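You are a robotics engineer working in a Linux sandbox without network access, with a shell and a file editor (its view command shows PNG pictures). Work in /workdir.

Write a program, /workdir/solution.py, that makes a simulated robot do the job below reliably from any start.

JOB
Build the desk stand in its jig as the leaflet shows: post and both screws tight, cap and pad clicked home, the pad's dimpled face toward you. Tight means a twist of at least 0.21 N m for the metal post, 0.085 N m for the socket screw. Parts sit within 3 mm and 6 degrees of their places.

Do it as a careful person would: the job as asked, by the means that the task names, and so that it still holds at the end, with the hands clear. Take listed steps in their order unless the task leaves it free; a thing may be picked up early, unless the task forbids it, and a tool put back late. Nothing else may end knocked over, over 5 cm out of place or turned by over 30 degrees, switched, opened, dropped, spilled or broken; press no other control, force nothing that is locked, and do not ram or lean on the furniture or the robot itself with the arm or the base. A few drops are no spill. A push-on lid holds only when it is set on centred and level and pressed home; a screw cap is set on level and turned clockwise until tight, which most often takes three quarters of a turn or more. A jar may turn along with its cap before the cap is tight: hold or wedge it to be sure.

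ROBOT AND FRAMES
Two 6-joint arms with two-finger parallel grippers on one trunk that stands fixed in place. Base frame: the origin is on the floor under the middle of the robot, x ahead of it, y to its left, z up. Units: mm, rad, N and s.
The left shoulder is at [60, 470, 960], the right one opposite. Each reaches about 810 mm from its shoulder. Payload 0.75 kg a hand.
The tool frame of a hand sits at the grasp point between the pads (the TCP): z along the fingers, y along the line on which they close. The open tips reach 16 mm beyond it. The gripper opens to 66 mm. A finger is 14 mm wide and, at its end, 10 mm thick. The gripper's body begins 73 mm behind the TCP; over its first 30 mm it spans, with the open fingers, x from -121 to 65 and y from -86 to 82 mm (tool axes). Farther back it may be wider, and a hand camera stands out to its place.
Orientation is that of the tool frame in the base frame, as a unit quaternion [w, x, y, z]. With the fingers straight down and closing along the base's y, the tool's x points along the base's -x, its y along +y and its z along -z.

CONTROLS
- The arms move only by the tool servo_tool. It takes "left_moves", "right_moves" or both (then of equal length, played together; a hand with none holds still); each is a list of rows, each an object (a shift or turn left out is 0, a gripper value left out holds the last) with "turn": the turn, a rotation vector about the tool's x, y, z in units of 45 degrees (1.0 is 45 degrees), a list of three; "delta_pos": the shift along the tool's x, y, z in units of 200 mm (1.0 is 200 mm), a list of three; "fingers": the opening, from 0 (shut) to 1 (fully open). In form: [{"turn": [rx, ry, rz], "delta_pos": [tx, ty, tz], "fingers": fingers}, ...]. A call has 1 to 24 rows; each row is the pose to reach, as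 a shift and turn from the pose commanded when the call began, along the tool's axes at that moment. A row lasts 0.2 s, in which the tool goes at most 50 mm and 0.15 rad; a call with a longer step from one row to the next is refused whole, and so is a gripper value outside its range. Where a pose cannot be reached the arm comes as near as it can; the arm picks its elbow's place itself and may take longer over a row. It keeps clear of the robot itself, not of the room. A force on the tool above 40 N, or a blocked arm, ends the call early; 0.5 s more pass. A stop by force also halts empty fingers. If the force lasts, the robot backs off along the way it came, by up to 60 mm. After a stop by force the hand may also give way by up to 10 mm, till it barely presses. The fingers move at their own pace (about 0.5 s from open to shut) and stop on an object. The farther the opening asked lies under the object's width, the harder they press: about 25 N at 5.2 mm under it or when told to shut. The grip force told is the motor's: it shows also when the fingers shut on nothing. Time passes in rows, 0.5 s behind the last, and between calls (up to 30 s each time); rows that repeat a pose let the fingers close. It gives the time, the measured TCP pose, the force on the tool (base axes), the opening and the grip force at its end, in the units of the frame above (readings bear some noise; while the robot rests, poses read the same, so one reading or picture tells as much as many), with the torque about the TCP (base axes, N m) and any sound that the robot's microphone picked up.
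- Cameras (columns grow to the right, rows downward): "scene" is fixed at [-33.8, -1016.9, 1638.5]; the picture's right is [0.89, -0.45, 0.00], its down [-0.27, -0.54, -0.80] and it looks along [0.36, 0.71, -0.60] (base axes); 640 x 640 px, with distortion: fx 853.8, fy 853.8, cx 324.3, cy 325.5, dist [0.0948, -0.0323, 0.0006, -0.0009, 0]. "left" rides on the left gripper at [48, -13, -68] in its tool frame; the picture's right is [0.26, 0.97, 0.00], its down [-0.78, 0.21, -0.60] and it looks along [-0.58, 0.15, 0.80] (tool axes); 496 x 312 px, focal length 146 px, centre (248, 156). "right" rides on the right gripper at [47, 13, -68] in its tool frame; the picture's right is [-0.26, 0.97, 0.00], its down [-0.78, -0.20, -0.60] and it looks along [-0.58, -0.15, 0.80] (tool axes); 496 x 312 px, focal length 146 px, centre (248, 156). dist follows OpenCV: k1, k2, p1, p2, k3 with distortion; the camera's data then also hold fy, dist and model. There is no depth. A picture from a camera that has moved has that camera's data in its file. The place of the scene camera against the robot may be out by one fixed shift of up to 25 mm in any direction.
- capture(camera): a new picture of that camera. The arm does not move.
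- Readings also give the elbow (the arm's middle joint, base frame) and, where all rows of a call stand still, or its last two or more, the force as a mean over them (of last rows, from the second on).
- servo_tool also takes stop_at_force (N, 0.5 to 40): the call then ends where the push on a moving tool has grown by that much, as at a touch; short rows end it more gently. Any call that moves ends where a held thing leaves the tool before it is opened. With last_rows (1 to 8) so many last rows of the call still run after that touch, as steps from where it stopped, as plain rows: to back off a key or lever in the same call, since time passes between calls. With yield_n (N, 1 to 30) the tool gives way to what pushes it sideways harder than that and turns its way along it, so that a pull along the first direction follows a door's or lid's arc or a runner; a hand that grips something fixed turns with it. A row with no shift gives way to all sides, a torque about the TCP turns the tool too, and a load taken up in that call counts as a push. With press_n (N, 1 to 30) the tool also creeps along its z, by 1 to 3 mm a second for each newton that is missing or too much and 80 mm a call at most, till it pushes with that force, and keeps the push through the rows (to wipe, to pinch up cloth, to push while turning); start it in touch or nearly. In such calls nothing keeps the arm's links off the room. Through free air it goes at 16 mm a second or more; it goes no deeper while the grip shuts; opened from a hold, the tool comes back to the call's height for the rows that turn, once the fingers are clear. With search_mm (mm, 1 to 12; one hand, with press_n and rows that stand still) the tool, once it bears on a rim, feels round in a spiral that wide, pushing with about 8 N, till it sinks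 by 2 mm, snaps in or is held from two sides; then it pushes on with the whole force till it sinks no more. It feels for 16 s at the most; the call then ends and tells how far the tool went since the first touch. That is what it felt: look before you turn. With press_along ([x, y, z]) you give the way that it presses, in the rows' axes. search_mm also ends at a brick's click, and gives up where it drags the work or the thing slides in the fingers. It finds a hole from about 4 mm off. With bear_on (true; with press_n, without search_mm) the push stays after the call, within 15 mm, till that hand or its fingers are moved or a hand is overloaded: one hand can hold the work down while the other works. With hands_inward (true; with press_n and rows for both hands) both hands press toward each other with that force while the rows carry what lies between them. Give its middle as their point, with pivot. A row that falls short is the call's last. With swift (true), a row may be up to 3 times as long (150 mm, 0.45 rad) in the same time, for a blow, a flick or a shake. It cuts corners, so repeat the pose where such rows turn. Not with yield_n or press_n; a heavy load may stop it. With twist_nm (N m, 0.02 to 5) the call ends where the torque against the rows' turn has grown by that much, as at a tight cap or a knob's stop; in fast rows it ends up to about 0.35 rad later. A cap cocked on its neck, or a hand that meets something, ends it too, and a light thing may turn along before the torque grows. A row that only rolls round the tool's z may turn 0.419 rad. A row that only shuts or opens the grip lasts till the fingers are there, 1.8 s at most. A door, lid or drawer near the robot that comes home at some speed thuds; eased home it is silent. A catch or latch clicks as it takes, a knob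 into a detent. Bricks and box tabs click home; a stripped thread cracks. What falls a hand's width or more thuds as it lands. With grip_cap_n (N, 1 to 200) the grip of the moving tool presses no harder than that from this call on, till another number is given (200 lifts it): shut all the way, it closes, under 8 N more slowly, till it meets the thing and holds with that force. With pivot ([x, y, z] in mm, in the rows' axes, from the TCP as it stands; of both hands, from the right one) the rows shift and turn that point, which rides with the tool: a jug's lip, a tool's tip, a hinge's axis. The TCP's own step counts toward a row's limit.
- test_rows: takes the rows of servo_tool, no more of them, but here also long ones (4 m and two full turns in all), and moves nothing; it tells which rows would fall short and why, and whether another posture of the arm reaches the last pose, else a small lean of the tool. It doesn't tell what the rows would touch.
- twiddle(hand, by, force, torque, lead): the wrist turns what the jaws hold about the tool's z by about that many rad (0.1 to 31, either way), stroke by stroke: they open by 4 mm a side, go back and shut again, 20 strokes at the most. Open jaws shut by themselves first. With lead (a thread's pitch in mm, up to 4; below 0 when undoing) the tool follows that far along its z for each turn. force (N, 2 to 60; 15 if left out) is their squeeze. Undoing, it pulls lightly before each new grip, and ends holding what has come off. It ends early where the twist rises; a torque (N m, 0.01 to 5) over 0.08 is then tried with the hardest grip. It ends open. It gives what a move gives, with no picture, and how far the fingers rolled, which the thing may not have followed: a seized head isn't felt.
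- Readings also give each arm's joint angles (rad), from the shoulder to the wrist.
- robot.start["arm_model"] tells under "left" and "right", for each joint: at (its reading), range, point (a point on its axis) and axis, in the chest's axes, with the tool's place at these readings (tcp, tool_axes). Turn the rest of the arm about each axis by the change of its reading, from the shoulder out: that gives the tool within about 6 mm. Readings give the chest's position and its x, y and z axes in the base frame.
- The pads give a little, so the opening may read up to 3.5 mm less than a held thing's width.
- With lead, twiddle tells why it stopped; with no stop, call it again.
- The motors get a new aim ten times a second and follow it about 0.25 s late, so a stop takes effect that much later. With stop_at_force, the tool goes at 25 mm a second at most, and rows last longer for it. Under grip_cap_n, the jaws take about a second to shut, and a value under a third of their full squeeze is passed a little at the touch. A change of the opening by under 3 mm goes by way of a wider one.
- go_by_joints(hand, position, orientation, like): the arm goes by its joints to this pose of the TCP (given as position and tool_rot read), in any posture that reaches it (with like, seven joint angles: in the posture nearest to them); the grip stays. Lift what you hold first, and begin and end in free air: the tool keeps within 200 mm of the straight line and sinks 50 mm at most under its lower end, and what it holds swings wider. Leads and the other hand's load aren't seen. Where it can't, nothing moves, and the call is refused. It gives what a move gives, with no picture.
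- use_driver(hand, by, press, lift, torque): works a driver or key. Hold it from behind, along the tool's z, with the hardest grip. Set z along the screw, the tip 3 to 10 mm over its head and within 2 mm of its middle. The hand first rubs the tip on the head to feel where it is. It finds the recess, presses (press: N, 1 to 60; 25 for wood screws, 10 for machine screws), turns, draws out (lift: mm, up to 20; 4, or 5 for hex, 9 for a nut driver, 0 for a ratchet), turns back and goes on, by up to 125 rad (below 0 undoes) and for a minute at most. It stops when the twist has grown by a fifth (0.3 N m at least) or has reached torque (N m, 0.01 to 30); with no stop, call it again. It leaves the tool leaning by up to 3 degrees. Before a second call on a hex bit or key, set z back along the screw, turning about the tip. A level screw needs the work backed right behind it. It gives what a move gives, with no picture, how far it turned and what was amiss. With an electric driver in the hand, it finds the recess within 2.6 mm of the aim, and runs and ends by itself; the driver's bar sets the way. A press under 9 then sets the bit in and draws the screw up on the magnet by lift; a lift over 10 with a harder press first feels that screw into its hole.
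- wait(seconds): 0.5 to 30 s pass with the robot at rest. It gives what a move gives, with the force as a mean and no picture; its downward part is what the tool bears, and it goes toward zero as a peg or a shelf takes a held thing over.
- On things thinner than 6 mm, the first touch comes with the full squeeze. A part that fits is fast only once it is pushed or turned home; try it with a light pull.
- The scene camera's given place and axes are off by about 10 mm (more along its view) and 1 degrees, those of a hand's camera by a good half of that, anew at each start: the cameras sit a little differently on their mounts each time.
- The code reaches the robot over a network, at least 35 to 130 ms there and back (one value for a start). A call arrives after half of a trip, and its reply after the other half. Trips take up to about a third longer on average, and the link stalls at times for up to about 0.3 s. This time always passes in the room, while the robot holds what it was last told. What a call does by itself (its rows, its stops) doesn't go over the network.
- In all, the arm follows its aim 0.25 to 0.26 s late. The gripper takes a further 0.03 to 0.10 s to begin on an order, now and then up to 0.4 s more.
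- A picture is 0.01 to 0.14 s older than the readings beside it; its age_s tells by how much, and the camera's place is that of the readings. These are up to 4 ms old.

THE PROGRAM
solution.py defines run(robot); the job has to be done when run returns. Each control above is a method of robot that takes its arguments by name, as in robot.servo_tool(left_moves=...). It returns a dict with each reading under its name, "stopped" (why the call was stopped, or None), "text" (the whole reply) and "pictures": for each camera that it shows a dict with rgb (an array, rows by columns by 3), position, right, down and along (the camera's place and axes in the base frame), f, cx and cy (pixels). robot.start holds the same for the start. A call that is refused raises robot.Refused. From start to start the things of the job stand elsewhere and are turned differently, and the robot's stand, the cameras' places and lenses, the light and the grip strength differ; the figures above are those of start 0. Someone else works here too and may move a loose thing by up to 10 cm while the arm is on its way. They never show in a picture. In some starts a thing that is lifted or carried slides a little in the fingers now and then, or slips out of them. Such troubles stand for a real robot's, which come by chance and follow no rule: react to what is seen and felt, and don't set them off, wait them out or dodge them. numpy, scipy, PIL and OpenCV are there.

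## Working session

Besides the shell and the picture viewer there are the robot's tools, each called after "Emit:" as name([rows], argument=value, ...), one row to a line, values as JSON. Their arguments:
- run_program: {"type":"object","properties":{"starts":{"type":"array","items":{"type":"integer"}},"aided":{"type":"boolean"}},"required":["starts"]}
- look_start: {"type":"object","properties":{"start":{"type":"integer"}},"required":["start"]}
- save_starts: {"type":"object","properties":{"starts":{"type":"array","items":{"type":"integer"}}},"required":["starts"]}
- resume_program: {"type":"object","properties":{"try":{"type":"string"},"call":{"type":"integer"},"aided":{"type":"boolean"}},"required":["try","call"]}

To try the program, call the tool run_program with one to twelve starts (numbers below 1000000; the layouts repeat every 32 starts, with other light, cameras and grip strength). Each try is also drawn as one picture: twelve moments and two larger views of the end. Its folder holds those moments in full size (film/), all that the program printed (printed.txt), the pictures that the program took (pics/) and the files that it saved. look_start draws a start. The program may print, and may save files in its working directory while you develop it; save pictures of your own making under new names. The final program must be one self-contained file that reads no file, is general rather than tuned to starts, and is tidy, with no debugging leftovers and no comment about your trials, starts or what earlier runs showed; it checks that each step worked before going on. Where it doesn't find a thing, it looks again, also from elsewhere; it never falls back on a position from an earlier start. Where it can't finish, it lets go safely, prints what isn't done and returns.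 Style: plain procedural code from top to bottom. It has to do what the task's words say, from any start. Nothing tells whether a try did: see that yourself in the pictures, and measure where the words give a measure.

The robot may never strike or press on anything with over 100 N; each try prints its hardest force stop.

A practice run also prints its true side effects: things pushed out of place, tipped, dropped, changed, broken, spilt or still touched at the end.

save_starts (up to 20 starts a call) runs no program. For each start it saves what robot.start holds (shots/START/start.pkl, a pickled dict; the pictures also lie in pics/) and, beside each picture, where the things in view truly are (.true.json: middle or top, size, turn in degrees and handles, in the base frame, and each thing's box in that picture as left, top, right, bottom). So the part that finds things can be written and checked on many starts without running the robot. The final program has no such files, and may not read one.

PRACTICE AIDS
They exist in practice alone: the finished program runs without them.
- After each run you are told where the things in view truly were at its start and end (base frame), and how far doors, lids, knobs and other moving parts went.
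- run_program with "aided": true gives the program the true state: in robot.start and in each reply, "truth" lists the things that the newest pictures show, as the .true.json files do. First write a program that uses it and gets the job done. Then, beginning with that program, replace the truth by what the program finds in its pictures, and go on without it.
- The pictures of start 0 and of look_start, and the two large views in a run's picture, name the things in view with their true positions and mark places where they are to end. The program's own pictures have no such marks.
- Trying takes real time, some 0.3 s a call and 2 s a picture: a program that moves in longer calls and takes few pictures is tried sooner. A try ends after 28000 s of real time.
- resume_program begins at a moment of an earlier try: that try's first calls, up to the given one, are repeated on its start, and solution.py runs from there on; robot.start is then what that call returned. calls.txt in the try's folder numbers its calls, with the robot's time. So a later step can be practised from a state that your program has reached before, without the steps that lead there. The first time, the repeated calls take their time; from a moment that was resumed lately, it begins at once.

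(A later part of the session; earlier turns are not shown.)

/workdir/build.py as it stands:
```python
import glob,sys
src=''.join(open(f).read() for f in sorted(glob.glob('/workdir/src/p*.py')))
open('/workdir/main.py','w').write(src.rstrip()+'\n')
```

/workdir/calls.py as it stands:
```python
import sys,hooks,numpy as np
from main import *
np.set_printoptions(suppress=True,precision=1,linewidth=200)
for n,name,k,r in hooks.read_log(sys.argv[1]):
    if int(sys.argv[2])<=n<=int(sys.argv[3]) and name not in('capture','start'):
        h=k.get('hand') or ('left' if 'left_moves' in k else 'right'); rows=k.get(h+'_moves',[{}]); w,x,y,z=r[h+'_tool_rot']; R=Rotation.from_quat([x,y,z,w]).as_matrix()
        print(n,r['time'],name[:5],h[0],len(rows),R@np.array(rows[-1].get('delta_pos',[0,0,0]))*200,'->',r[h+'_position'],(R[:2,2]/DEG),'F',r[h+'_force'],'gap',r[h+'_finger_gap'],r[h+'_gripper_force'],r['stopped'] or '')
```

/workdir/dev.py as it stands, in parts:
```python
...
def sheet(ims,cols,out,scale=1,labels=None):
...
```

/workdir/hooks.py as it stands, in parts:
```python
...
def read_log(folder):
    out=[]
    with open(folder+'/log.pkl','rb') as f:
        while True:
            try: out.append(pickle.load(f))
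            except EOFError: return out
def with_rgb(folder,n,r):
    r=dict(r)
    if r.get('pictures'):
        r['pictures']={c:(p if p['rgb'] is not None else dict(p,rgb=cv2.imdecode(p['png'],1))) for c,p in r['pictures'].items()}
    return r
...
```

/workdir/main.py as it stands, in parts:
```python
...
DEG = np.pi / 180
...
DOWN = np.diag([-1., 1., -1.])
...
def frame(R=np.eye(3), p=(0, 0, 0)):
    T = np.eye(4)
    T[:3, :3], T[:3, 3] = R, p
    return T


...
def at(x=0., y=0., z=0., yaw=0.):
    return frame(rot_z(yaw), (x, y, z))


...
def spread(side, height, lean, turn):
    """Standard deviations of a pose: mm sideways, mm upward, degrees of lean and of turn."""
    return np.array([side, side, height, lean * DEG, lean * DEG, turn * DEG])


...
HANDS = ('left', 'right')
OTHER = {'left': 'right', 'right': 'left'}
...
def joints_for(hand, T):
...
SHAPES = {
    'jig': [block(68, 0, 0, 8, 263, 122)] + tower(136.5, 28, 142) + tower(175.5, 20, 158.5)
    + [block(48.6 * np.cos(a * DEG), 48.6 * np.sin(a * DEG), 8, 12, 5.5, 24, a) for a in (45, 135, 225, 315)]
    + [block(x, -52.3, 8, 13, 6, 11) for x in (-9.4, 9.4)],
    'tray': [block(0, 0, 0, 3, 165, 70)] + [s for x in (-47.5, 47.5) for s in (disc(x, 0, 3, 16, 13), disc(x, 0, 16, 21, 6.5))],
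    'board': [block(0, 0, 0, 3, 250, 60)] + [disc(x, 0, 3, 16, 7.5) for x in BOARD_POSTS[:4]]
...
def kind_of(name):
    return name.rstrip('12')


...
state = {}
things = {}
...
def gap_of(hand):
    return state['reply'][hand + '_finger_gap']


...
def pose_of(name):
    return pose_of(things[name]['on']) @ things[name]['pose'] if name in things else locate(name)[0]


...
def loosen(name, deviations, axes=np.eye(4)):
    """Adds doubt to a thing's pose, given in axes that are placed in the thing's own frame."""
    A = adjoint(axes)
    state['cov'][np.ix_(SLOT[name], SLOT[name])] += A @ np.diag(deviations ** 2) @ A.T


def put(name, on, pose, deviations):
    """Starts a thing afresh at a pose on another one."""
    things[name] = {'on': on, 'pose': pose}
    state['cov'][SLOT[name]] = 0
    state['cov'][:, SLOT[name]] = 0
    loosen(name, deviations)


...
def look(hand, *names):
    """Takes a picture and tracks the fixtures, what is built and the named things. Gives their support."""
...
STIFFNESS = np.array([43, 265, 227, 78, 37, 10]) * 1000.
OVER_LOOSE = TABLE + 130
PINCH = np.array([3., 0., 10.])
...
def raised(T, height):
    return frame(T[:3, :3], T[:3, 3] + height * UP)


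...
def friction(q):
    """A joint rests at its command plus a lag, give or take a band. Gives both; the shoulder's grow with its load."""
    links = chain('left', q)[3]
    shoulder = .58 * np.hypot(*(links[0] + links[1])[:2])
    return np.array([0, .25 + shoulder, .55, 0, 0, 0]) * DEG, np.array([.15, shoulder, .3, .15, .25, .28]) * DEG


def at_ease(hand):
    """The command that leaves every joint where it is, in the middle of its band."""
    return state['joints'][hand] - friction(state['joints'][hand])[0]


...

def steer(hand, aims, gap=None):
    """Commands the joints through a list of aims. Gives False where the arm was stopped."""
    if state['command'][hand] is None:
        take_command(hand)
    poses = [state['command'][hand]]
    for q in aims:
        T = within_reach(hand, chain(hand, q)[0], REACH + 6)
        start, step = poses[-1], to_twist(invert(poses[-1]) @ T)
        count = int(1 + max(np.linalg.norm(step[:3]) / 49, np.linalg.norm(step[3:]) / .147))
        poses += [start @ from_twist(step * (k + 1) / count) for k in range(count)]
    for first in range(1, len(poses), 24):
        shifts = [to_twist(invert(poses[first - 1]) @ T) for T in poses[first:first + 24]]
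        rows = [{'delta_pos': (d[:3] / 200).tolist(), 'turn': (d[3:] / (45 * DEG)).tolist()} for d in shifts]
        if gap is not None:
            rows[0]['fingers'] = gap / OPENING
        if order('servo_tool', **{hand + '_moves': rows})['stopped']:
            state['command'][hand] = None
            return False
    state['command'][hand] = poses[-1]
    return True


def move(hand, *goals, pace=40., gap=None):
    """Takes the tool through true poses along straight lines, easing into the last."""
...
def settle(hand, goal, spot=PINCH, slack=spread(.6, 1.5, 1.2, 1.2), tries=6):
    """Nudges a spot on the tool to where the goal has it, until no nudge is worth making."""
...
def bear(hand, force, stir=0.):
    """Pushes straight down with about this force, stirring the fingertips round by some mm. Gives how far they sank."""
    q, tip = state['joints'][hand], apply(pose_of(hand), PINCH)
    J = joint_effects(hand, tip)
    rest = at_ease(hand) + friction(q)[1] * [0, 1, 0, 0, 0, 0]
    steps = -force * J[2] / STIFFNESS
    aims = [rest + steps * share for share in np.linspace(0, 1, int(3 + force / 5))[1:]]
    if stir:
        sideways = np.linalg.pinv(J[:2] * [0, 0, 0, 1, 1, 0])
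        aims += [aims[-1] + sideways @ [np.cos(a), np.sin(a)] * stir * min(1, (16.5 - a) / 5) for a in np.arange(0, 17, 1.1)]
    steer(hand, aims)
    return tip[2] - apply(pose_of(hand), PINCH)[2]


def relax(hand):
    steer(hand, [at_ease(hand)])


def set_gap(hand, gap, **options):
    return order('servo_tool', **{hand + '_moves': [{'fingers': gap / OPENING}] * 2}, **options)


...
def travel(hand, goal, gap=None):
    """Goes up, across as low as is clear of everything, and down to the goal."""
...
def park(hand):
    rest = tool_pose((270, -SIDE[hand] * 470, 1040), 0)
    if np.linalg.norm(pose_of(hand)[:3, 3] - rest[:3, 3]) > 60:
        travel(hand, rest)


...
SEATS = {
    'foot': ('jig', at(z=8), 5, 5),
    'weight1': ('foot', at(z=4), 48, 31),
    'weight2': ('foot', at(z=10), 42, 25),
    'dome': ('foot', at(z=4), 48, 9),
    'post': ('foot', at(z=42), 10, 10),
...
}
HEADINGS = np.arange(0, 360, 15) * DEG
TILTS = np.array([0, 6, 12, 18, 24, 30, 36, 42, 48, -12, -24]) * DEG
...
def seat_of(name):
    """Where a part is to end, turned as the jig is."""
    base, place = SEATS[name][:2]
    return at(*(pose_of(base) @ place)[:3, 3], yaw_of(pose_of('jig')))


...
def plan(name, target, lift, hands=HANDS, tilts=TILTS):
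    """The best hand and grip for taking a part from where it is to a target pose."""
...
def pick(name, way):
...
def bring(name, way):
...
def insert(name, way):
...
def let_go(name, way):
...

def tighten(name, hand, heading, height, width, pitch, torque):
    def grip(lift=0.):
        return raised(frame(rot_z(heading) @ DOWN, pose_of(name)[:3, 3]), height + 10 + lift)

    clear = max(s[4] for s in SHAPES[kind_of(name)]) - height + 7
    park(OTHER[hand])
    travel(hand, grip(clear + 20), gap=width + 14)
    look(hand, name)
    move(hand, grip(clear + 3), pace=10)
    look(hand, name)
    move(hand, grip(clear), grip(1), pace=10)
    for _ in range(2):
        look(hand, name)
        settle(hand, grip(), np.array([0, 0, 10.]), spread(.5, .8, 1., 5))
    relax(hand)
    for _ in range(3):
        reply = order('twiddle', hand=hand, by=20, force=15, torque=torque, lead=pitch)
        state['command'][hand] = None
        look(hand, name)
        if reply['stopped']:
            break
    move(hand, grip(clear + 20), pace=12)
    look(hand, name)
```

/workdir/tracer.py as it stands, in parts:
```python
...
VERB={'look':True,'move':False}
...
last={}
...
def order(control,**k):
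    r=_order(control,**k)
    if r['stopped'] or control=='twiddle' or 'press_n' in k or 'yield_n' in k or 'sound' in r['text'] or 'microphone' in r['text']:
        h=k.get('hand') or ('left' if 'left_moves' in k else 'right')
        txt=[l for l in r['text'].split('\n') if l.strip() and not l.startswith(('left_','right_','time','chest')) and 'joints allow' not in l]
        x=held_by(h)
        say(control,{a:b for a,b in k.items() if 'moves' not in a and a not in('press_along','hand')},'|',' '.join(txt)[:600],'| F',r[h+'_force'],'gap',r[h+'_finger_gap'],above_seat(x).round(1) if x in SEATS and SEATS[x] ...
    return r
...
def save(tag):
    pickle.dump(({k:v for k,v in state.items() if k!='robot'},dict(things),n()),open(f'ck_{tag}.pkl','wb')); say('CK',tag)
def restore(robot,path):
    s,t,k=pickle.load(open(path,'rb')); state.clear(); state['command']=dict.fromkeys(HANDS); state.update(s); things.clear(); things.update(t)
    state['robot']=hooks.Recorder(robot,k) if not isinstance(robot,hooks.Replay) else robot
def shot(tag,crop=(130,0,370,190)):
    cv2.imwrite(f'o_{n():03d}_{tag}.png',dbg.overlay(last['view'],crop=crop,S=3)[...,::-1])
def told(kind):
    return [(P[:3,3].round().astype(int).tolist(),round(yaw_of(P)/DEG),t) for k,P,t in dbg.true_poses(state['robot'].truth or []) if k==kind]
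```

Emit:
resume_program(try="015_start0", call=282, aided=true)

```text
start 0: the program ran to its end; ended at 399 s after 17 calls; force stops 0; side effects: ds post is still touched; picture: runs/016_start0/film.png
truly, at the start (base frame, mm): foot plate middle [363.0, 71.0, 776.0], turned 0.0 degrees; steel weight middle [525.0, 226.0, 769.0], turned -91.0 degrees; steel weight middle [522.0, 131.0, 769.0], turned -91.0 degrees; base dome middle [404.0, 213.0, 766.0], turned 24.0 degrees; grip sleeve middle [627.0, 192.0, 790.0], turned 33.0 degrees; arm collar middle [376.0, -308.0, 765.0], turned -114.0 degrees; swivel arm middle [553.0, -270.0, 766.0], turned 162.0 degrees; pad holder middle [461.0, -293.0, 766.0], turned 103.0 degrees; nylon washer middle [558.0, 54.0, 767.0], turned -90.0 degrees; brass cup washer middle [558.0, -32.0, 769.0], turned -90.0 degrees; nylon washer middle [558.0, 11.0, 767.0], turned -90.0 degrees; brass cup washer middle [558.0, -75.0, 769.0], turned -90.0 degrees; metal post middle [445.0, 314.0, 805.0], turned 137.0 degrees; post cap middle [432.0, -410.0, 757.0], turned -170.0 degrees; sample charging pad middle [585.0, -443.0, 820.0], turned -91.0 degrees; socket screw middle [596.0, 127.0, 759.0], turned -139.0 degrees
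truly, at the end (base frame, mm): foot plate middle [416.0, -54.0, 845.0], turned 52.0 degrees; base dome middle [411.0, -49.0, 840.0], turned 0.0 degrees; grip sleeve middle [627.0, 192.0, 790.0], turned 33.0 degrees; arm collar middle [376.0, -308.0, 765.0], turned -114.0 degrees; swivel arm middle [553.0, -270.0, 766.0], turned 162.0 degrees; pad holder middle [461.0, -293.0, 766.0], turned 103.0 degrees; nylon washer middle [558.0, 54.0, 767.0], turned -90.0 degrees; brass cup washer middle [558.0, -32.0, 769.0], turned -90.0 degrees; nylon washer middle [558.0, 11.0, 767.0], turned -90.0 degrees; brass cup washer middle [558.0, -75.0, 769.0], turned -90.0 degrees; metal post middle [413.0, -48.0, 916.0], turned 100.0 degrees; post cap middle [432.0, -410.0, 757.0], turned -170.0 degrees; sample charging pad middle [585.0, -443.0, 820.0], turned -91.0 degrees; socket screw middle [596.0, 127.0, 759.0], turned -139.0 degrees; socket screw middle [497.0, 27.0, 759.0], turned -169.0 degrees; fastener board middle [558.0, -51.0, 761.0], turned -90.0 degrees
[282] 571.7806310115795
[285] look r post:0.61
[287] look r post:0.57
[289] look r post:0.54
[290] settle True 1 [ 0.1  0.3 -0.5]
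[291] look r post:0.53
[292] settle True 1 [-0.2  0.1 -0.4]
[294] twiddle {'by': 20, 'force': 15, 'torque': 0.3, 'lead': 1.25} | fingers rolled: 3.211 strokes: 5 stopped: the arm has no room for the strokes | F [-0.1, 1.0, 0.8] gap 31.0 [414.6 -47.5 876.9]
[295] look r post:0.53
[299] look r dome:0.29 post:0.18
[299] [415.53 -45.95 798.77] [([413, -48, 860], 100, 2)] [([411, -49, 821], 0, 2)] [([411, -50, 818], 52, 2)]
[299] CK tight
```

```bash
cd /workdir; export OPENBLAS_NUM_THREADS=1; python calls.py runs/016_start0 283 299; python - <<'E'
import hooks
for n,name,k,r in hooks.read_log('runs/016_start0'):
    if name=='twiddle': print(r['text']); print(r.keys())
    if 290<=n<=296 and r.get('truth'): print(n,[(t['name'],t['centre'],t['yaw'],t['tilt']) for t in r['truth'] if t['name'] in ('metal post','foot plate','base dome')])
E
python - <<'E'
import hooks
from dev import sheet
L=hooks.read_log('runs/016_start0'); ims=[hooks.with_rgb('',n,r)['pictures']['right']['rgb'] for n,name,k,r in L if name=='capture'][-3:]
sheet(ims,3,'v/a.png')
E
```

```text
283 345.5 servo l 19 [-446.4  137.9  291.1] -> [270.0, 470.6, 1053.7] [-1.5 -0.1] F [4.5, -0.3, 0.4] gap 45.7 0.1 
284 349.4 servo r 16 [-239.7  376.1 -113.6] -> [413.9, -45.1, 946.1] [-1.3  0.6] F [-9.7, -10.5, -3.3] gap 46.1 0.0 
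286 351.4 servo r 4 [ 3.  -3.3 -0.3] -> [415.4, -45.8, 931.3] [-1.   0.5] F [10.7, 12.7, 1.1] gap 46.1 0.0 
288 354.1 servo r 8 [ -3.6  -1.4 -68.6] -> [414.0, -46.7, 879.8] [-1.   0.7] F [1.5, 1.8, 2.0] gap 46.1 0.0 
290 355.6 servo r 2 [ 1.1  0.5 10.7] -> [414.0, -46.9, 879.6] [-1.   0.7] F [2.2, 3.0, -1.0] gap 46.1 0.1 
292 357.2 servo r 2 [-0.6  0.6 -0.2] -> [413.8, -47.1, 879.7] [-1.   0.6] F [4.3, 4.3, -0.4] gap 46.1 0.0 
293 358.0 servo r 1 [0.7 0.4 0.4] -> [414.1, -46.7, 879.7] [-0.9  0.6] F [6.8, 7.5, -0.2] gap 46.1 0.1 
294 390.5 twidd r 1 [0. 0. 0.] -> [413.4, -48.2, 876.5] [-1.3  0.9] F [-0.1, 1.0, 0.8] gap 31.0 14.4 the arm has no room for the strokes
296 392.0 go_by r 1 [0. 0. 0.] -> [413.6, -47.9, 876.3] [-1.4  1. ] F [8.1, 9.5, 3.2] gap 30.9 24.3 
297 397.4 servo r 24 [ 3.  -2.7 60. ] -> [413.0, -48.0, 937.8] [-1.9 -0.3] F [-10.0, -11.9, -6.0] gap 30.9 24.1 
298 398.4 servo r 2 [0. 0. 1.] -> [413.2, -47.8, 937.8] [-1.8 -0.2] F [-3.8, -5.9, -4.3] gap 30.9 23.6 
290 [('foot plate', [409.0, -46.0, 784.0], -90.0, 0), ('base dome', [416.0, -46.0, 778.0], -142.0, 0), ('metal post', [415.0, -46.0, 855.0], 108.0, 0)]
291 [('foot plate', [409.0, -46.0, 784.0], -90.0, 0), ('base dome', [416.0, -46.0, 778.0], -142.0, 0), ('metal post', [415.0, -46.0, 855.0], 108.0, 0)]
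292 [('foot plate', [409.0, -46.0, 784.0], -90.0, 0), ('base dome', [416.0, -46.0, 778.0], -142.0, 0), ('metal post', [415.0, -46.0, 855.0], 108.0, 0)]
293 [('foot plate', [409.0, -46.0, 784.0], -90.0, 0), ('base dome', [416.0, -46.0, 778.0], -142.0, 0), ('metal post', [415.0, -46.0, 855.0], 108.0, 0)]
time: 390.5
left_position: [268.0, 471.4, 1054.1]
left_tool_rot: [-0.013, -0.003, 1.0, 0.0]
left_force: [0.5, -1.0, -0.1]
left_moment: [-0.01, -0.01, 0.01]
left_finger_gap: 45.7
left_gripper_force: 0.0
left_joint angles: [-0.005, -0.482, 0.0, 2.053, 0.0, 1.599, 0.002]
left_elbow: [-26.4, 468.9, 1250.5]
right_position: [413.4, -48.2, 876.5]
right_tool_rot: [-0.012, 0.892, 0.452, -0.007]
right_force: [-0.1, 1.0, 0.8]
right_moment: [-0.23, -0.06, 0.02]
right_finger_gap: 31.0
right_gripper_force: 14.4
right_joint angles: [0.862, 0.792, 0.0, 0.951, 0.028, 1.401, 3.061]
right_elbow: [228.3, -278.6, 1127.1]
chest position: [-0.1, -0.0, 960.0]
chest axes: [[1.0, 0.0, 0.0], [0.0, 1.0, 0.0], [0.0, 0.0, 1.0]]
fingers rolled: 3.211
strokes: 5
stopped: the arm has no room for the strokes
dict_keys(['stopped', 'text', 'time', 'left_position', 'left_tool_rot', 'left_force', 'left_moment', 'left_finger_gap', 'left_gripper_force', 'left_joint angles', 'left_elbow', 'right_position', 'right_tool_rot', 'right_force', 'right_moment', 'right_finger_gap', 'right_gripper_force', 'right_joint angles', 'right_elbow', 'chest position', 'chest axes', 'fingers rolled', 'strokes', 'truth', 'pictures'])
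294 [('foot plate', [409.0, -46.0, 784.0], -91.0, 0), ('base dome', [415.0, -46.0, 779.0], -143.0, 0), ('metal post', [415.0, -46.0, 855.0], -73.0, 0)]
295 [('foot plate', [409.0, -46.0, 784.0], -91.0, 0), ('base dome', [415.0, -46.0, 779.0], -143.0, 0), ('metal post', [415.0, -46.0, 855.0], -73.0, 0)]
296 [('foot plate', [409.0, -45.0, 784.0], -91.0, 0), ('base dome', [415.0, -46.0, 778.0], -143.0, 0), ('metal post', [415.0, -46.0, 855.0], -73.0, 0)]
```

View /workdir/v/a.png

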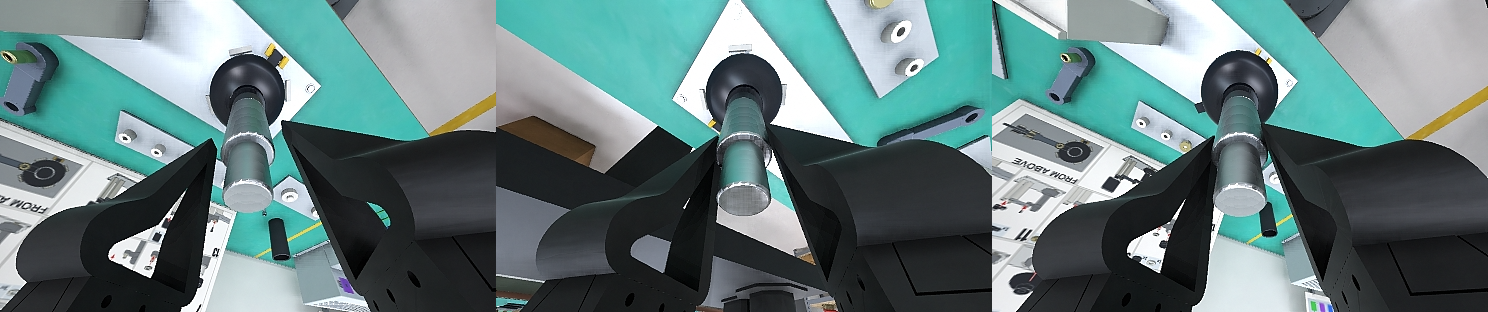

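```bash
cd /workdir; export OPENBLAS_NUM_THREADS=1; python - <<'E'
p='src/p4_motion.py'; s=open(p).read()
s=s.replace("def steer(hand, aims, gap=None):","def steer(hand, aims, gap=None, **options):").replace("**{hand + '_moves': rows})['stopped']","**{hand + '_moves': rows}, **options)['stopped']")
open(p,'w').write(s)
E
python build.py
cat > solution.py <<'E'
import sys,os; os.environ['OPENBLAS_NUM_THREADS']='1'; sys.path.insert(0,'/workdir')
import main as M, hooks, pickle
import tracer as tr
from main import *
say=tr.say
def run(robot):
    tr.restore(robot,'/workdir/runs/015_start0/ck_post.pkl'); tr.VERB['move']=False; tr.VERB['look']=False
    for n in ('weight1','weight2'): things.pop(n); state['built'].remove(n)
    put('post','foot',at(z=42),spread(.6,1.5,.5,0))
    name,hand,height,width='post','right',72,32
    ROLL=np.array([0,0,0,0,0,1.])
    def grip(lift=0.,roll=-2.5):
        T=raised(frame(DOWN,pose_of(name)[:3,3]),height+10+lift)
        return T@at(yaw=roll-joints_for(hand,T)[5])
    def tell(*a):
        r=state['reply']; say(*a,'Mz',r[hand+'_moment'][2],'F',r[hand+'_force'],'roll %.1f'%(state['joints'][hand][5]/DEG),'gap',gap_of(hand),r[hand+'_gripper_force'],pose_of(hand)[:3,3].round(1),[(t['centre'],t['yaw'],t['tilt']) for t in state['robot'].truth if t['name'] in ('metal post',)],[t['yaw'] for t in state['robot'].truth if t['name'] in ('foot plate',)])
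    clear=46
    park('left'); travel(hand,grip(clear+20),gap=width+14); M.look(hand,name); move(hand,grip(clear+3),pace=10); M.look(hand,name); move(hand,grip(clear),grip(1),pace=10)
    for stroke in range(9):
        M.look(hand,name); settle(hand,grip(),np.array([0,0,10.]),spread(.6,1.5,1.,5)); relax(hand)
        set_gap(hand,0,grip_cap_n=15); tell('shut')
        q=state['joints'][hand]; base=at_ease(hand)+friction(q)[1]*[0,1,0,0,0,0]
        ok=steer(hand,[base+ROLL*a+np.array([0,.15*DEG*a/5,0,0,0,0]) for a in np.linspace(0,2.5-q[5],37)[1:]],twist_nm=.12); tell('rolled',ok)
        if not ok: break
        relax(hand); set_gap(hand,width+12); q=state['joints'][hand]; base=at_ease(hand)
        steer(hand,[base+ROLL*a for a in np.linspace(0,-2.5-q[5],37)[1:]]); loosen(name,spread(.1,1.,0,0))
    tr.save('snug')
    relax(hand); base=at_ease(hand); a=0
    for f in (15,25,50):
        set_gap(hand,0,grip_cap_n=f)
        for i in range(8):
            a+=1.5*DEG; ok=steer(hand,[base+ROLL*a]); tell(f,'%.1f'%(a/DEG),'lag %.2f'%((base[5]+a-state['joints'][hand][5])/DEG))
E
```

```text
(no output)
```

Emit:
resume_program(try="015_start0", call=282, aided=true)

```text
start 0: the program ran to its end; ended at 538 s after 113 calls; force stops 0; side effects: ds post is still touched; picture: runs/017_start0/film.png
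truly, at the start (base frame, mm): foot plate middle [363.0, 71.0, 776.0], turned 0.0 degrees; steel weight middle [525.0, 226.0, 769.0], turned -91.0 degrees; steel weight middle [522.0, 131.0, 769.0], turned -91.0 degrees; base dome middle [404.0, 213.0, 766.0], turned 24.0 degrees; grip sleeve middle [627.0, 192.0, 790.0], turned 33.0 degrees; arm collar middle [376.0, -308.0, 765.0], turned -114.0 degrees; swivel arm middle [553.0, -270.0, 766.0], turned 162.0 degrees; pad holder middle [461.0, -293.0, 766.0], turned 103.0 degrees; nylon washer middle [558.0, 54.0, 767.0], turned -90.0 degrees; brass cup washer middle [558.0, -32.0, 769.0], turned -90.0 degrees; nylon washer middle [558.0, 11.0, 767.0], turned -90.0 degrees; brass cup washer middle [558.0, -75.0, 769.0], turned -90.0 degrees; metal post middle [445.0, 314.0, 805.0], turned 137.0 degrees; post cap middle [432.0, -410.0, 757.0], turned -170.0 degrees; sample charging pad middle [585.0, -443.0, 820.0], turned -91.0 degrees; socket screw middle [596.0, 127.0, 759.0], turned -139.0 degrees
truly, at the end (base frame, mm): foot plate middle [409.0, -45.0, 784.0], turned -91.0 degrees; base dome middle [415.0, -45.0, 779.0], turned -143.0 degrees; grip sleeve middle [627.0, 192.0, 790.0], turned 33.0 degrees; arm collar middle [376.0, -308.0, 765.0], turned -114.0 degrees; swivel arm middle [553.0, -270.0, 766.0], turned 162.0 degrees; pad holder middle [461.0, -293.0, 766.0], turned 103.0 degrees; nylon washer middle [558.0, 54.0, 767.0], turned -90.0 degrees; brass cup washer middle [558.0, -32.0, 769.0], turned -90.0 degrees; nylon washer middle [558.0, 11.0, 767.0], turned -90.0 degrees; brass cup washer middle [558.0, -75.0, 769.0], turned -90.0 degrees; metal post middle [415.0, -45.0, 851.0], turned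 93.0 degrees; post cap middle [432.0, -410.0, 757.0], turned -170.0 degrees; sample charging pad middle [585.0, -443.0, 820.0], turned -91.0 degrees; socket screw middle [596.0, 127.0, 759.0], turned -139.0 degrees; socket screw middle [497.0, 27.0, 759.0], turned -169.0 degrees; fastener board middle [558.0, -51.0, 761.0], turned -90.0 degrees
0]
[376] 15 10.5 lag 2.08 Mz 0.25 F [4.1, 3.6, 0.4] roll -119.1 gap 31.1 14.0 [417.  -46.5 874.9] [([415.0, -45.0, 851.0], 98.0, 0)] [-91.0]
[377] 15 12.0 lag 1.89 Mz 0.28 F [8.6, 8.5, 3.9] roll -117.4 gap 31.2 14.9 [417.7 -46.9 874.6] [([415.0, -45.0, 850.0], 98.0, 0)] [-91.0]
[379] 25 13.5 lag 2.44 Mz 0.36 F [-0.1, -0.7, 0.0] roll -116.5 gap 30.8 25.0 [417.7 -47.1 874.6] [([415.0, -45.0, 850.0], 97.0, 0)] [-91.0]
[380] 25 15.0 lag 2.69 Mz 0.41 F [-1.9, -3.5, -0.8] roll -115.2 gap 30.8 24.6 [417.6 -47.2 874.6] [([415.0, -45.0, 850.0], 96.0, 0)] [-91.0]
[381] 25 16.5 lag 2.76 Mz 0.43 F [4.9, 4.6, -0.2] roll -113.8 gap 30.8 25.1 [417.6 -47.2 874.6] [([415.0, -45.0, 850.0], 95.0, 0)] [-91.0]
[382] 25 18.0 lag 2.90 Mz 0.41 F [-2.4, -4.4, -0.3] roll -112.4 gap 30.8 24.3 [416.8 -47.4 874.9] [([415.0, -46.0, 851.0], 94.0, 0)] [-91.0]
[383] 25 19.5 lag 2.96 Mz 0.44 F [5.0, 3.9, 1.4] roll -111.0 gap 30.8 24.5 [417.6 -46.8 875. ] [([415.0, -45.0, 850.0], 94.0, 0)] [-91.0]
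[384] 25 21.0 lag 2.83 Mz 0.38 F [-7.5, -10.0, -0.4] roll -109.4 gap 30.8 24.8 [417.5 -47.2 875.2] [([415.0, -45.0, 851.0], 94.0, 0)] [-91.0]
[385] 25 22.5 lag 2.42 Mz 0.4 F [6.0, 6.0, 3.0] roll -107.5 gap 30.8 24.3 [418.1 -47.  875.1] [([415.0, -45.0, 850.0], 94.0, 0)] [-91.0]
[386] 25 24.0 lag 2.81 Mz 0.35 F [-2.4, -4.8, -0.3] roll -106.4 gap 31.1 24.4 [418.5 -47.3 874.9] [([415.0, -45.0, 851.0], 94.0, 0)] [-91.0]
[388] 50 25.5 lag 1.79 Mz 0.3 F [0.1, -1.0, 1.0] roll -103.8 gap 31.1 24.4 [418.1 -47.2 875.1] [([415.0, -45.0, 851.0], 94.0, 0)] [-91.0]
[389] 50 27.0 lag 1.52 Mz 0.23 F [7.9, 7.2, 4.2] roll -102.1 gap 31.0 23.8 [418.6 -47.3 875.1] [([415.0, -45.0, 851.0], 94.0, 0)] [-91.0]
[390] 50 28.5 lag 1.93 Mz 0.28 F [6.2, 4.9, 2.1] roll -101.0 gap 31.0 23.9 [418.8 -47.6 875.1] [([415.0, -45.0, 851.0], 94.0, 0)] [-91.0]
[391] 50 30.0 lag 2.44 Mz 0.34 F [5.8, 5.0, 2.8] roll -100.0 gap 31.0 24.0 [419.  -47.6 875.1] [([415.0, -45.0, 851.0], 94.0, 0)] [-91.0]
[392] 50 31.5 lag 2.45 Mz 0.35 F [6.0, 5.8, 3.5] roll -98.5 gap 30.6 23.4 [419.1 -48.  875.4] [([415.0, -45.0, 851.0], 93.0, 0)] [-91.0]
[393] 50 33.0 lag 3.01 Mz 0.4 F [6.1, 6.0, 4.1] roll -97.6 gap 30.6 23.5 [419.3 -48.2 875.4] [([415.0, -45.0, 851.0], 93.0, 0)] [-91.0]
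[394] 50 34.5 lag 3.42 Mz 0.51 F [6.8, 6.1, 6.3] roll -96.5 gap 30.6 23.5 [419.5 -48.4 875.4] [([415.0, -45.0, 851.0], 93.0, 0)] [-91.0]
[395] 50 36.0 lag 3.32 Mz 0.48 F [-4.2, -5.6, -0.3] roll -94.9 gap 30.6 23.8 [419.2 -48.4 875.3] [([415.0, -45.0, 851.0], 93.0, 0)] [-91.0]
```

```bash
cd /workdir; cut -c1-230 runs/017_start0/printed.txt | head -28
```

```text
[298] shut Mz -0.01 F [4.6, 5.5, -0.5] roll -141.1 gap 31.3 14.3 [415.1 -46.6 875.8] [([415.0, -46.0, 855.0], 108.0, 0)] [-90.0]
[300] rolled True Mz 0.02 F [-2.5, -3.2, 4.5] roll 142.4 gap 31.2 14.2 [416.4 -46.6 874.6] [([415.0, -45.0, 854.0], -175.0, 0)] [-91.0]
[313] shut Mz 0.03 F [1.4, 3.3, 1.2] roll -142.9 gap 30.8 15.0 [415.5 -46.1 874.2] [([416.0, -45.0, 854.0], -175.0, 0)] [-90.0]
[315] rolled True Mz 0.07 F [-3.5, -4.7, 5.0] roll 142.7 gap 30.8 14.7 [416.8 -46.9 873.3] [([416.0, -45.0, 853.0], -100.0, 0)] [-90.0]
[328] shut Mz 0.02 F [0.0, 0.4, -0.3] roll -143.0 gap 31.5 14.8 [416.2 -46.5 881.4] [([415.0, -45.0, 853.0], -101.0, 0)] [-90.0]
[330] rolled True Mz 0.08 F [-2.1, -2.8, 2.8] roll 142.7 gap 31.5 14.5 [416.8 -45.6 880. ] [([416.0, -45.0, 852.0], -26.0, 0)] [-90.0]
[341] shut Mz 0.04 F [1.0, 0.0, 0.8] roll -142.8 gap 31.1 14.5 [416.7 -46.3 877.3] [([416.0, -45.0, 852.0], -27.0, 0)] [-90.0]
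[343] rolled True Mz 0.02 F [4.4, 5.5, 7.1] roll 142.9 gap 31.0 13.8 [416.6 -45.8 875.9] [([416.0, -45.0, 851.0], 48.0, 0)] [-90.0]
[356] shut Mz 0.03 F [2.2, 1.0, 0.2] roll -143.0 gap 30.9 14.5 [415.9 -46.5 877.6] [([415.0, -45.0, 851.0], 48.0, 0)] [-90.0]
[358] rolled True Mz 0.05 F [3.5, 3.2, 6.1] roll 142.8 gap 30.9 15.0 [416.4 -46.1 875.7] [([416.0, -45.0, 850.0], 122.0, 0)] [-91.0]
[365] shut Mz 0.03 F [2.0, 3.1, 0.1] roll -142.9 gap 31.0 15.0 [416.8 -45.9 874.5] [([415.0, -45.0, 850.0], 123.0, 0)] [-90.0]
[366] servo_tool {'twist_nm': 0.12} | stopped in row 4 (right hand): the torque grew by the amount asked; the commanded pose is now the measured one | F [5.6, 7.5, 2.1] gap 31.0 [417.4 -46.  874.4]
[366] rolled False Mz -0.15 F [5.6, 7.5, 2.1] roll -127.5 gap 31.0 14.5 [417.4 -46.  874.4] [([416.0, -45.0, 850.0], 105.0, 0)] [-89.0]
[366] CK snug
[370] 15 1.5 lag 0.79 Mz 0.11 F [3.5, 3.3, 0.3] roll -126.8 gap 30.8 14.2 [417.2 -45.9 874.4] [([416.0, -45.0, 850.0], 104.0, 0)] [-90.0]
[371] 15 3.0 lag 1.61 Mz 0.22 F [3.5, 3.5, -0.2] roll -126.2 gap 30.8 14.1 [417.2 -45.9 874.4] [([416.0, -45.0, 850.0], 103.0, 0)] [-90.0]
[372] 15 4.5 lag 1.72 Mz 0.27 F [8.6, 9.5, 3.9] roll -124.8 gap 30.8 14.5 [417.3 -46.1 874.4] [([416.0, -45.0, 850.0], 102.0, 0)] [-90.0]
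[373] 15 6.0 lag 1.59 Mz 0.21 F [-8.6, -11.2, -1.1] roll -123.1 gap 30.8 14.1 [416.5 -47.  874.9] [([415.0, -45.0, 851.0], 101.0, 0)] [-91.0]
[374] 15 7.5 lag 2.02 Mz 0.3 F [3.5, 2.9, -0.2] roll -122.1 gap 30.8 13.8 [416.6 -46.9 874.9] [([415.0, -45.0, 851.0], 100.0, 0)] [-91.0]
[375] 15 9.0 lag 2.19 Mz 0.3 F [-2.4, -4.2, 1.1] roll -120.7 gap 30.8 14.1 [416.6 -46.9 874.9] [([415.0, -45.0, 851.0], 98.0, 0)] [-91.0]
[376] 15 10.5 lag 2.08 Mz 0.25 F [4.1, 3.6, 0.4] roll -119.1 gap 31.1 14.0 [417.  -46.5 874.9] [([415.0, -45.0, 851.0], 98.0, 0)] [-91.0]
[377] 15 12.0 lag 1.89 Mz 0.28 F [8.6, 8.5, 3.9] roll -117.4 gap 31.2 14.9 [417.7 -46.9 874.6] [([415.0, -45.0, 850.0], 98.0, 0)] [-91.0]
[379] 25 13.5 lag 2.44 Mz 0.36 F [-0.1, -0.7, 0.0] roll -116.5 gap 30.8 25.0 [417.7 -47.1 874.6] [([415.0, -45.0, 850.0], 97.0, 0)] [-91.0]
[380] 25 15.0 lag 2.69 Mz 0.41 F [-1.9, -3.5, -0.8] roll -115.2 gap 30.8 24.6 [417.6 -47.2 874.6] [([415.0, -45.0, 850.0], 96.0, 0)] [-91.0]
[381] 25 16.5 lag 2.76 Mz 0.43 F [4.9, 4.6, -0.2] roll -113.8 gap 30.8 25.1 [417.6 -47.2 874.6] [([415.0, -45.0, 850.0], 95.0, 0)] [-91.0]
[382] 25 18.0 lag 2.90 Mz 0.41 F [-2.4, -4.4, -0.3] roll -112.4 gap 30.8 24.3 [416.8 -47.4 874.9] [([415.0, -46.0, 851.0], 94.0, 0)] [-91.0]
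[383] 25 19.5 lag 2.96 Mz 0.44 F [5.0, 3.9, 1.4] roll -111.0 gap 30.8 24.5 [417.6 -46.8 875. ] [([415.0, -45.0, 850.0], 94.0, 0)] [-91.0]
[384] 25 21.0 lag 2.83 Mz 0.38 F [-7.5, -10.0, -0.4] roll -109.4 gap 30.8 24.8 [417.5 -47.2 875.2] [([415.0, -45.0, 851.0], 94.0, 0)] [-91.0]
```

```bash
cd /workdir; export OPENBLAS_NUM_THREADS=1
python - <<'E'
p='src/p6_handling.py'; s=open(p).read()
s=s[:s.index("def tighten(")]+'''def twist_on(hand):
    return -pose_of(hand)[:3, 2] @ state['reply'][hand + '_moment']


def wind_up(hand, torque):
    """Turns on in small steps until the wrist has twice borne the torque. Gives what it bore at last."""
    aim, borne = at_ease(hand), []
    while len(borne) < 24 and sum(t > torque for t in borne) < 3:
        aim = aim + 1.5 * DEG * ROLL
        steer(hand, [aim])
        borne.append(twist_on(hand))
    relax(hand)
    return borne


def tighten(name, hand, height, width, torque):
    def grip(lift=0.):
        T = raised(frame(DOWN, pose_of(name)[:3, 3]), height + 10 + lift)
        return T @ at(yaw=-STROKE - joints_for(hand, T)[5])

    clear = max(s[4] for s in SHAPES[kind_of(name)]) - height + 7
    park(OTHER[hand])
    travel(hand, grip(clear + 20), gap=width + 12)
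    look(hand, name)
    move(hand, grip(clear + 3), pace=10)
    look(hand, name)
    move(hand, grip(clear), grip(1), pace=10)
    for _ in range(12):
        look(hand, name)
        settle(hand, grip(), np.array([0, 0, 10.]), spread(.6, 1., 1., 5))
        set_gap(hand, 0)
        rest = at_ease(hand) + friction(state['joints'][hand])[1] * LEAN
        if not steer(hand, [rest + share * (2 * STROKE * ROLL + .1 * DEG * LEAN) for share in np.linspace(0, 1, 37)], twist_nm=torque / 3):
            wind_up(hand, torque)
            break
        set_gap(hand, width + 12)
        steer(hand, [at_ease(hand) - share * 2 * STROKE * ROLL for share in np.linspace(0, 1, 37)])
        things[name]['pose'] = raised(things[name]['pose'], -.8)
        loosen(name, spread(.1, .5, 0, 0))
    set_gap(hand, width + 12)
    move(hand, grip(clear + 20), pace=12)
    look(hand, name)


'''
s=s.replace("HEADINGS = ","STROKE = 2.5\nHEADINGS = ")
open(p,'w').write(s)
p='src/p4_motion.py'; s=open(p).read()
s=s.replace("OVER_LOOSE = ","LEAN, ROLL = np.eye(6)[[1, 5]]\nOVER_LOOSE = ",1).replace("friction(q)[1] * [0, 1, 0, 0, 0, 0]","friction(q)[1] * LEAN")
open(p,'w').write(s)
p='tracer.py'; s=open(p).read()
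s=s.replace("or 'sound' in r['text'] or 'microphone' in r['text']","or any(k not in KEYS for k in r)")
s=s.replace("VERB=","KEYS={'stopped','text','time','truth','pictures','chest position','chest axes'}|{h+'_'+k for h in HANDS for k in ('position','tool_rot','force','moment','mean force','finger_gap','gripper_force','joint angles','elbow','mean moment')}\nVERB=",1)
s=s.replace("if l.strip() and not l.startswith(('left_','right_','time','chest')) and 'joints allow' not in l]","if l.strip() and not l.startswith(('left_','right_','time','chest')) and 'joints allow' not in l]")
s=s.replace("or any(k not in KEYS for k in r)","or any(a not in KEYS and 'joints allow' not in a for a in r)")
s+='''
_wind=M.wind_up
def wind_up(hand,t):
    r=_wind(hand,t); say('wind',np.round(r,2)); return r
M.wind_up=wind_up
np.set_printoptions(suppress=True,precision=2,linewidth=220)
'''
open(p,'w').write(s)
E
python build.py
cat > solution.py <<'E'
import sys,os; os.environ['OPENBLAS_NUM_THREADS']='1'; sys.path.insert(0,'/workdir')
import main as M, hooks, pickle
import tracer as tr
from main import *
say=tr.say
def run(robot):
    tr.restore(robot,'/workdir/runs/017_start0/ck_snug.pkl'); tr.VERB['move']=True
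    h='right'; set_gap(h,0,grip_cap_n=200); wind_up(h,.36); set_gap(h,44); move(h,raised(pose_of(h),60),pace=12)
    put('post','foot',at(z=37),spread(.4,.4,.3,0)); look(h,'post'); tr.save('post')
    for name in ('sleeve','collar','cap'):
        way=plan(name,seat_of(name),SEATS[name][2]+10); h=way['hand']
        say(name,h,'cost %.1f'%way['cost'],'tilt',round(np.arccos(-way['grip'][2,2])/DEG))
        pick(name,way); tr.shot(name); say('gap',gap_of(h),state['reply'][h+'_gripper_force'],pose_of(name)[:3,3].round(1),tr.told(kind_of(name)))
        bring(name,way); state['way']=way; tr.save(name+'_hover')
        insert(name,way); tr.shot(name); say(tr.told(kind_of(name)))
        if name=='cap':
            for f in (6,10,14,18,22,26): bear(h,f); say(tr.told('cap'))
            relax(h)
        let_go(name,way); tr.shot(name); say('end',pose_of(name)[:3,3].round(1),tr.told(kind_of(name))); tr.save(name)
E
```

```text
(no output)
```

Emit:
resume_program(try="017_start0", call=366, aided=true)

```text
start 0: the program ran to its end; ended at 735 s after 166 calls; force stops 0; side effects: none; picture: runs/018_start0/film.png
truly, at the start (base frame, mm): foot plate middle [363.0, 71.0, 776.0], turned 0.0 degrees; steel weight middle [525.0, 226.0, 769.0], turned -91.0 degrees; steel weight middle [522.0, 131.0, 769.0], turned -91.0 degrees; base dome middle [404.0, 213.0, 766.0], turned 24.0 degrees; grip sleeve middle [627.0, 192.0, 790.0], turned 33.0 degrees; arm collar middle [376.0, -308.0, 765.0], turned -114.0 degrees; swivel arm middle [553.0, -270.0, 766.0], turned 162.0 degrees; pad holder middle [461.0, -293.0, 766.0], turned 103.0 degrees; nylon washer middle [558.0, 54.0, 767.0], turned -90.0 degrees; brass cup washer middle [558.0, -32.0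, 769.0], turned -90.0 degrees; nylon washer middle [558.0, 11.0, 767.0], turned -90.0 degrees; brass cup washer middle [558.0, -75.0, 769.0], turned -90.0 degrees; metal post middle [445.0, 314.0, 805.0], turned 137.0 degrees; post cap middle [432.0, -410.0, 757.0], turned -170.0 degrees; sample charging pad middle [585.0, -443.0, 820.0], turned -91.0 degrees; socket screw middle [596.0, 127.0, 759.0], turned -139.0 degrees
truly, at the end (base frame, mm): foot plate middle [409.0, -44.0, 784.0], turned -90.0 degrees; base dome middle [416.0, -44.0, 778.0], turned -141.0 degrees; grip sleeve middle [415.0, -44.0, 835.0], turned 3.0 degrees; arm collar middle [415.0, -65.0, 892.0], turned -90.0 degrees; swivel arm middle [553.0, -270.0, 766.0], turned 162.0 degrees; pad holder middle [461.0, -293.0, 766.0], turned 103.0 degrees; nylon washer middle [558.0, 54.0, 767.0], turned -90.0 degrees; brass cup washer middle [558.0, -32.0, 769.0], turned -90.0 degrees; nylon washer middle [558.0, 11.0, 767.0], turned -90.0 degrees; brass cup washer middle [558.0, -75.0, 769.0], turned -90.0 degrees; metal post middle [415.0, -44.0, 850.0], turned 96.0 degrees; post cap middle [415.0, -44.0, 904.0], turned -121.0 degrees; sample charging pad middle [585.0, -443.0, 820.0], turned -91.0 degrees; socket screw middle [596.0, 127.0, 759.0], turned -139.0 degrees; socket screw middle [497.0, 27.0, 759.0], turned -169.0 degrees; fastener board middle [558.0, -51.0, 761.0], turned -90.0 degrees
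r collar:0.56 inhand [ 4.4 -0.  20.6] ax [-5.7 -0.4] off [1.  0.7 1.3]
[466] [([416, -44, 877], -90, 1)]
[469] look r collar:0.54
[469] end [416.4 -45.6 876.5] [([415, -44, 875], -90, 2)]
[469] CK collar
[469] cap right cost 2.8 tilt 6
[471] look r cap:0.70
[473] look r cap:0.66
[475] look r cap:0.56
[476] settle True 1 [ 0.2 -0.  -0.3]
[479] look r cap:0.60 inhand [ 3.1 -0.  18.6] ax [-2.4  0. ]
[479] gap 37.9 24.2 [ 432.8 -411.   775.5] [([432, -409, 776], -170, 0)]
[481] look r cap:0.66 inhand [ 3.  -0.  18.6] ax [-1.8  0.1] off [-0.1  6.5 43.2]
[483] look r cap:0.56 inhand [ 3.  -0.  18.7] ax [-1.6  0.2] off [ 1.3  1.1 18.7]
[483] CK cap_hover
[489] settle False 6 [ 0.4 -0.3  3.3]
[490] look r cap:0.58 inhand [ 2.9 -0.1 18.7] ax [-1.4  0.3] off [ 0.9  0.8 18.2]
[495] settle True 5 [0.1 0.2 0.3]
[496] look r cap:0.58 inhand [ 3.  -0.1 18.7] ax [-1.5  0.4] off [ 0.7  1.3 14.6]
[502] settle False 6 [-0.2  0.4 -1.7]
[503] look r cap:0.58 inhand [ 3.  -0.1 18.6] ax [-1.6  0.5] off [ 0.3  1.5 12.6]
[509] settle False 6 [-0.4  0.4  1.4]
[510] look r cap:0.57 inhand [ 3.  -0.1 18.6] ax [-1.6  0.5] off [ 0.2  1.6 16. ]
[511] bear (4,)  sank 7.7 Fz 0.4 [-0.4  0.4  8.3]
[512] bear (3,)  sank 2.6 Fz 4.2 [-0.3 -0.   5.7]
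[513] settle False 1 [0.8 1.2 5.2]
[514] settle False 1 [1.  1.3 5.4]
[515] servo_tool {} | heard: snap | F [3.9, 3.9, 11.8] gap 37.9 [0.9 1.3 3.3]
[515] bear (3, 2)  sank 1.1 Fz 11.8 [0.9 1.3 3.3]
[516] settle False 1 [0.6 1.  4.3]
[517] bear (3, 3)  sank 0.4 Fz 11.4 [0.7 0.7 2.9]
[518] settle False 1 [0.5 0.3 3.9]
[519] bear (3, 4)  sank 0.6 Fz 5.6 [1.  0.7 2.3]
[520] settle False 1 [0.7 0.4 3.1]
[522] look r cap:0.57 inhand [ 2.4 -0.1 18.1] ax [1.1 0.6] off [0.9 1.5 1.6]
[522] [([415, -44, 897], -121, 0)]
[523] bear (6,)  sank -0.6 Fz 10.2 [1.1 1.2 2.2]
[523] [([415, -44, 897], -121, 0)]
[524] bear (10,)  sank 0.2 Fz 18.7 [1. 1. 2.]
[524] [([415, -44, 897], -121, 0)]
[525] bear (14,)  sank -0.0 Fz 18.5 [0.9 0.8 2. ]
[525] [([415, -44, 897], -121, 0)]
[526] bear (18,)  sank 1.9 Fz 27.0 [1.2 0.9 0.1]
[526] [([415, -44, 897], -121, 0)]
[527] bear (22,)  sank -0.0 Fz 25.2 [1.  0.8 0.1]
[527] [([415, -44, 897], -121, 0)]
[528] bear (26,)  sank 0.1 Fz 33.0 [1.1 0.8 0. ]
[528] [([415, -44, 897], -121, 0)]
[529] servo_tool {} | heard: pop | F [0.3, 0.7, -0.3] gap 38.1 [0.5 0.7 0.7]
[530] servo_tool {} | heard: snap | F [-0.5, -1.3, -1.5] gap 53.1 [0.7 0.7 1. ]
[532] look r cap:0.63
[532] end [416.1 -45.3 895.6] [([415, -44, 897], -121, 0)]
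[532] CK cap
```

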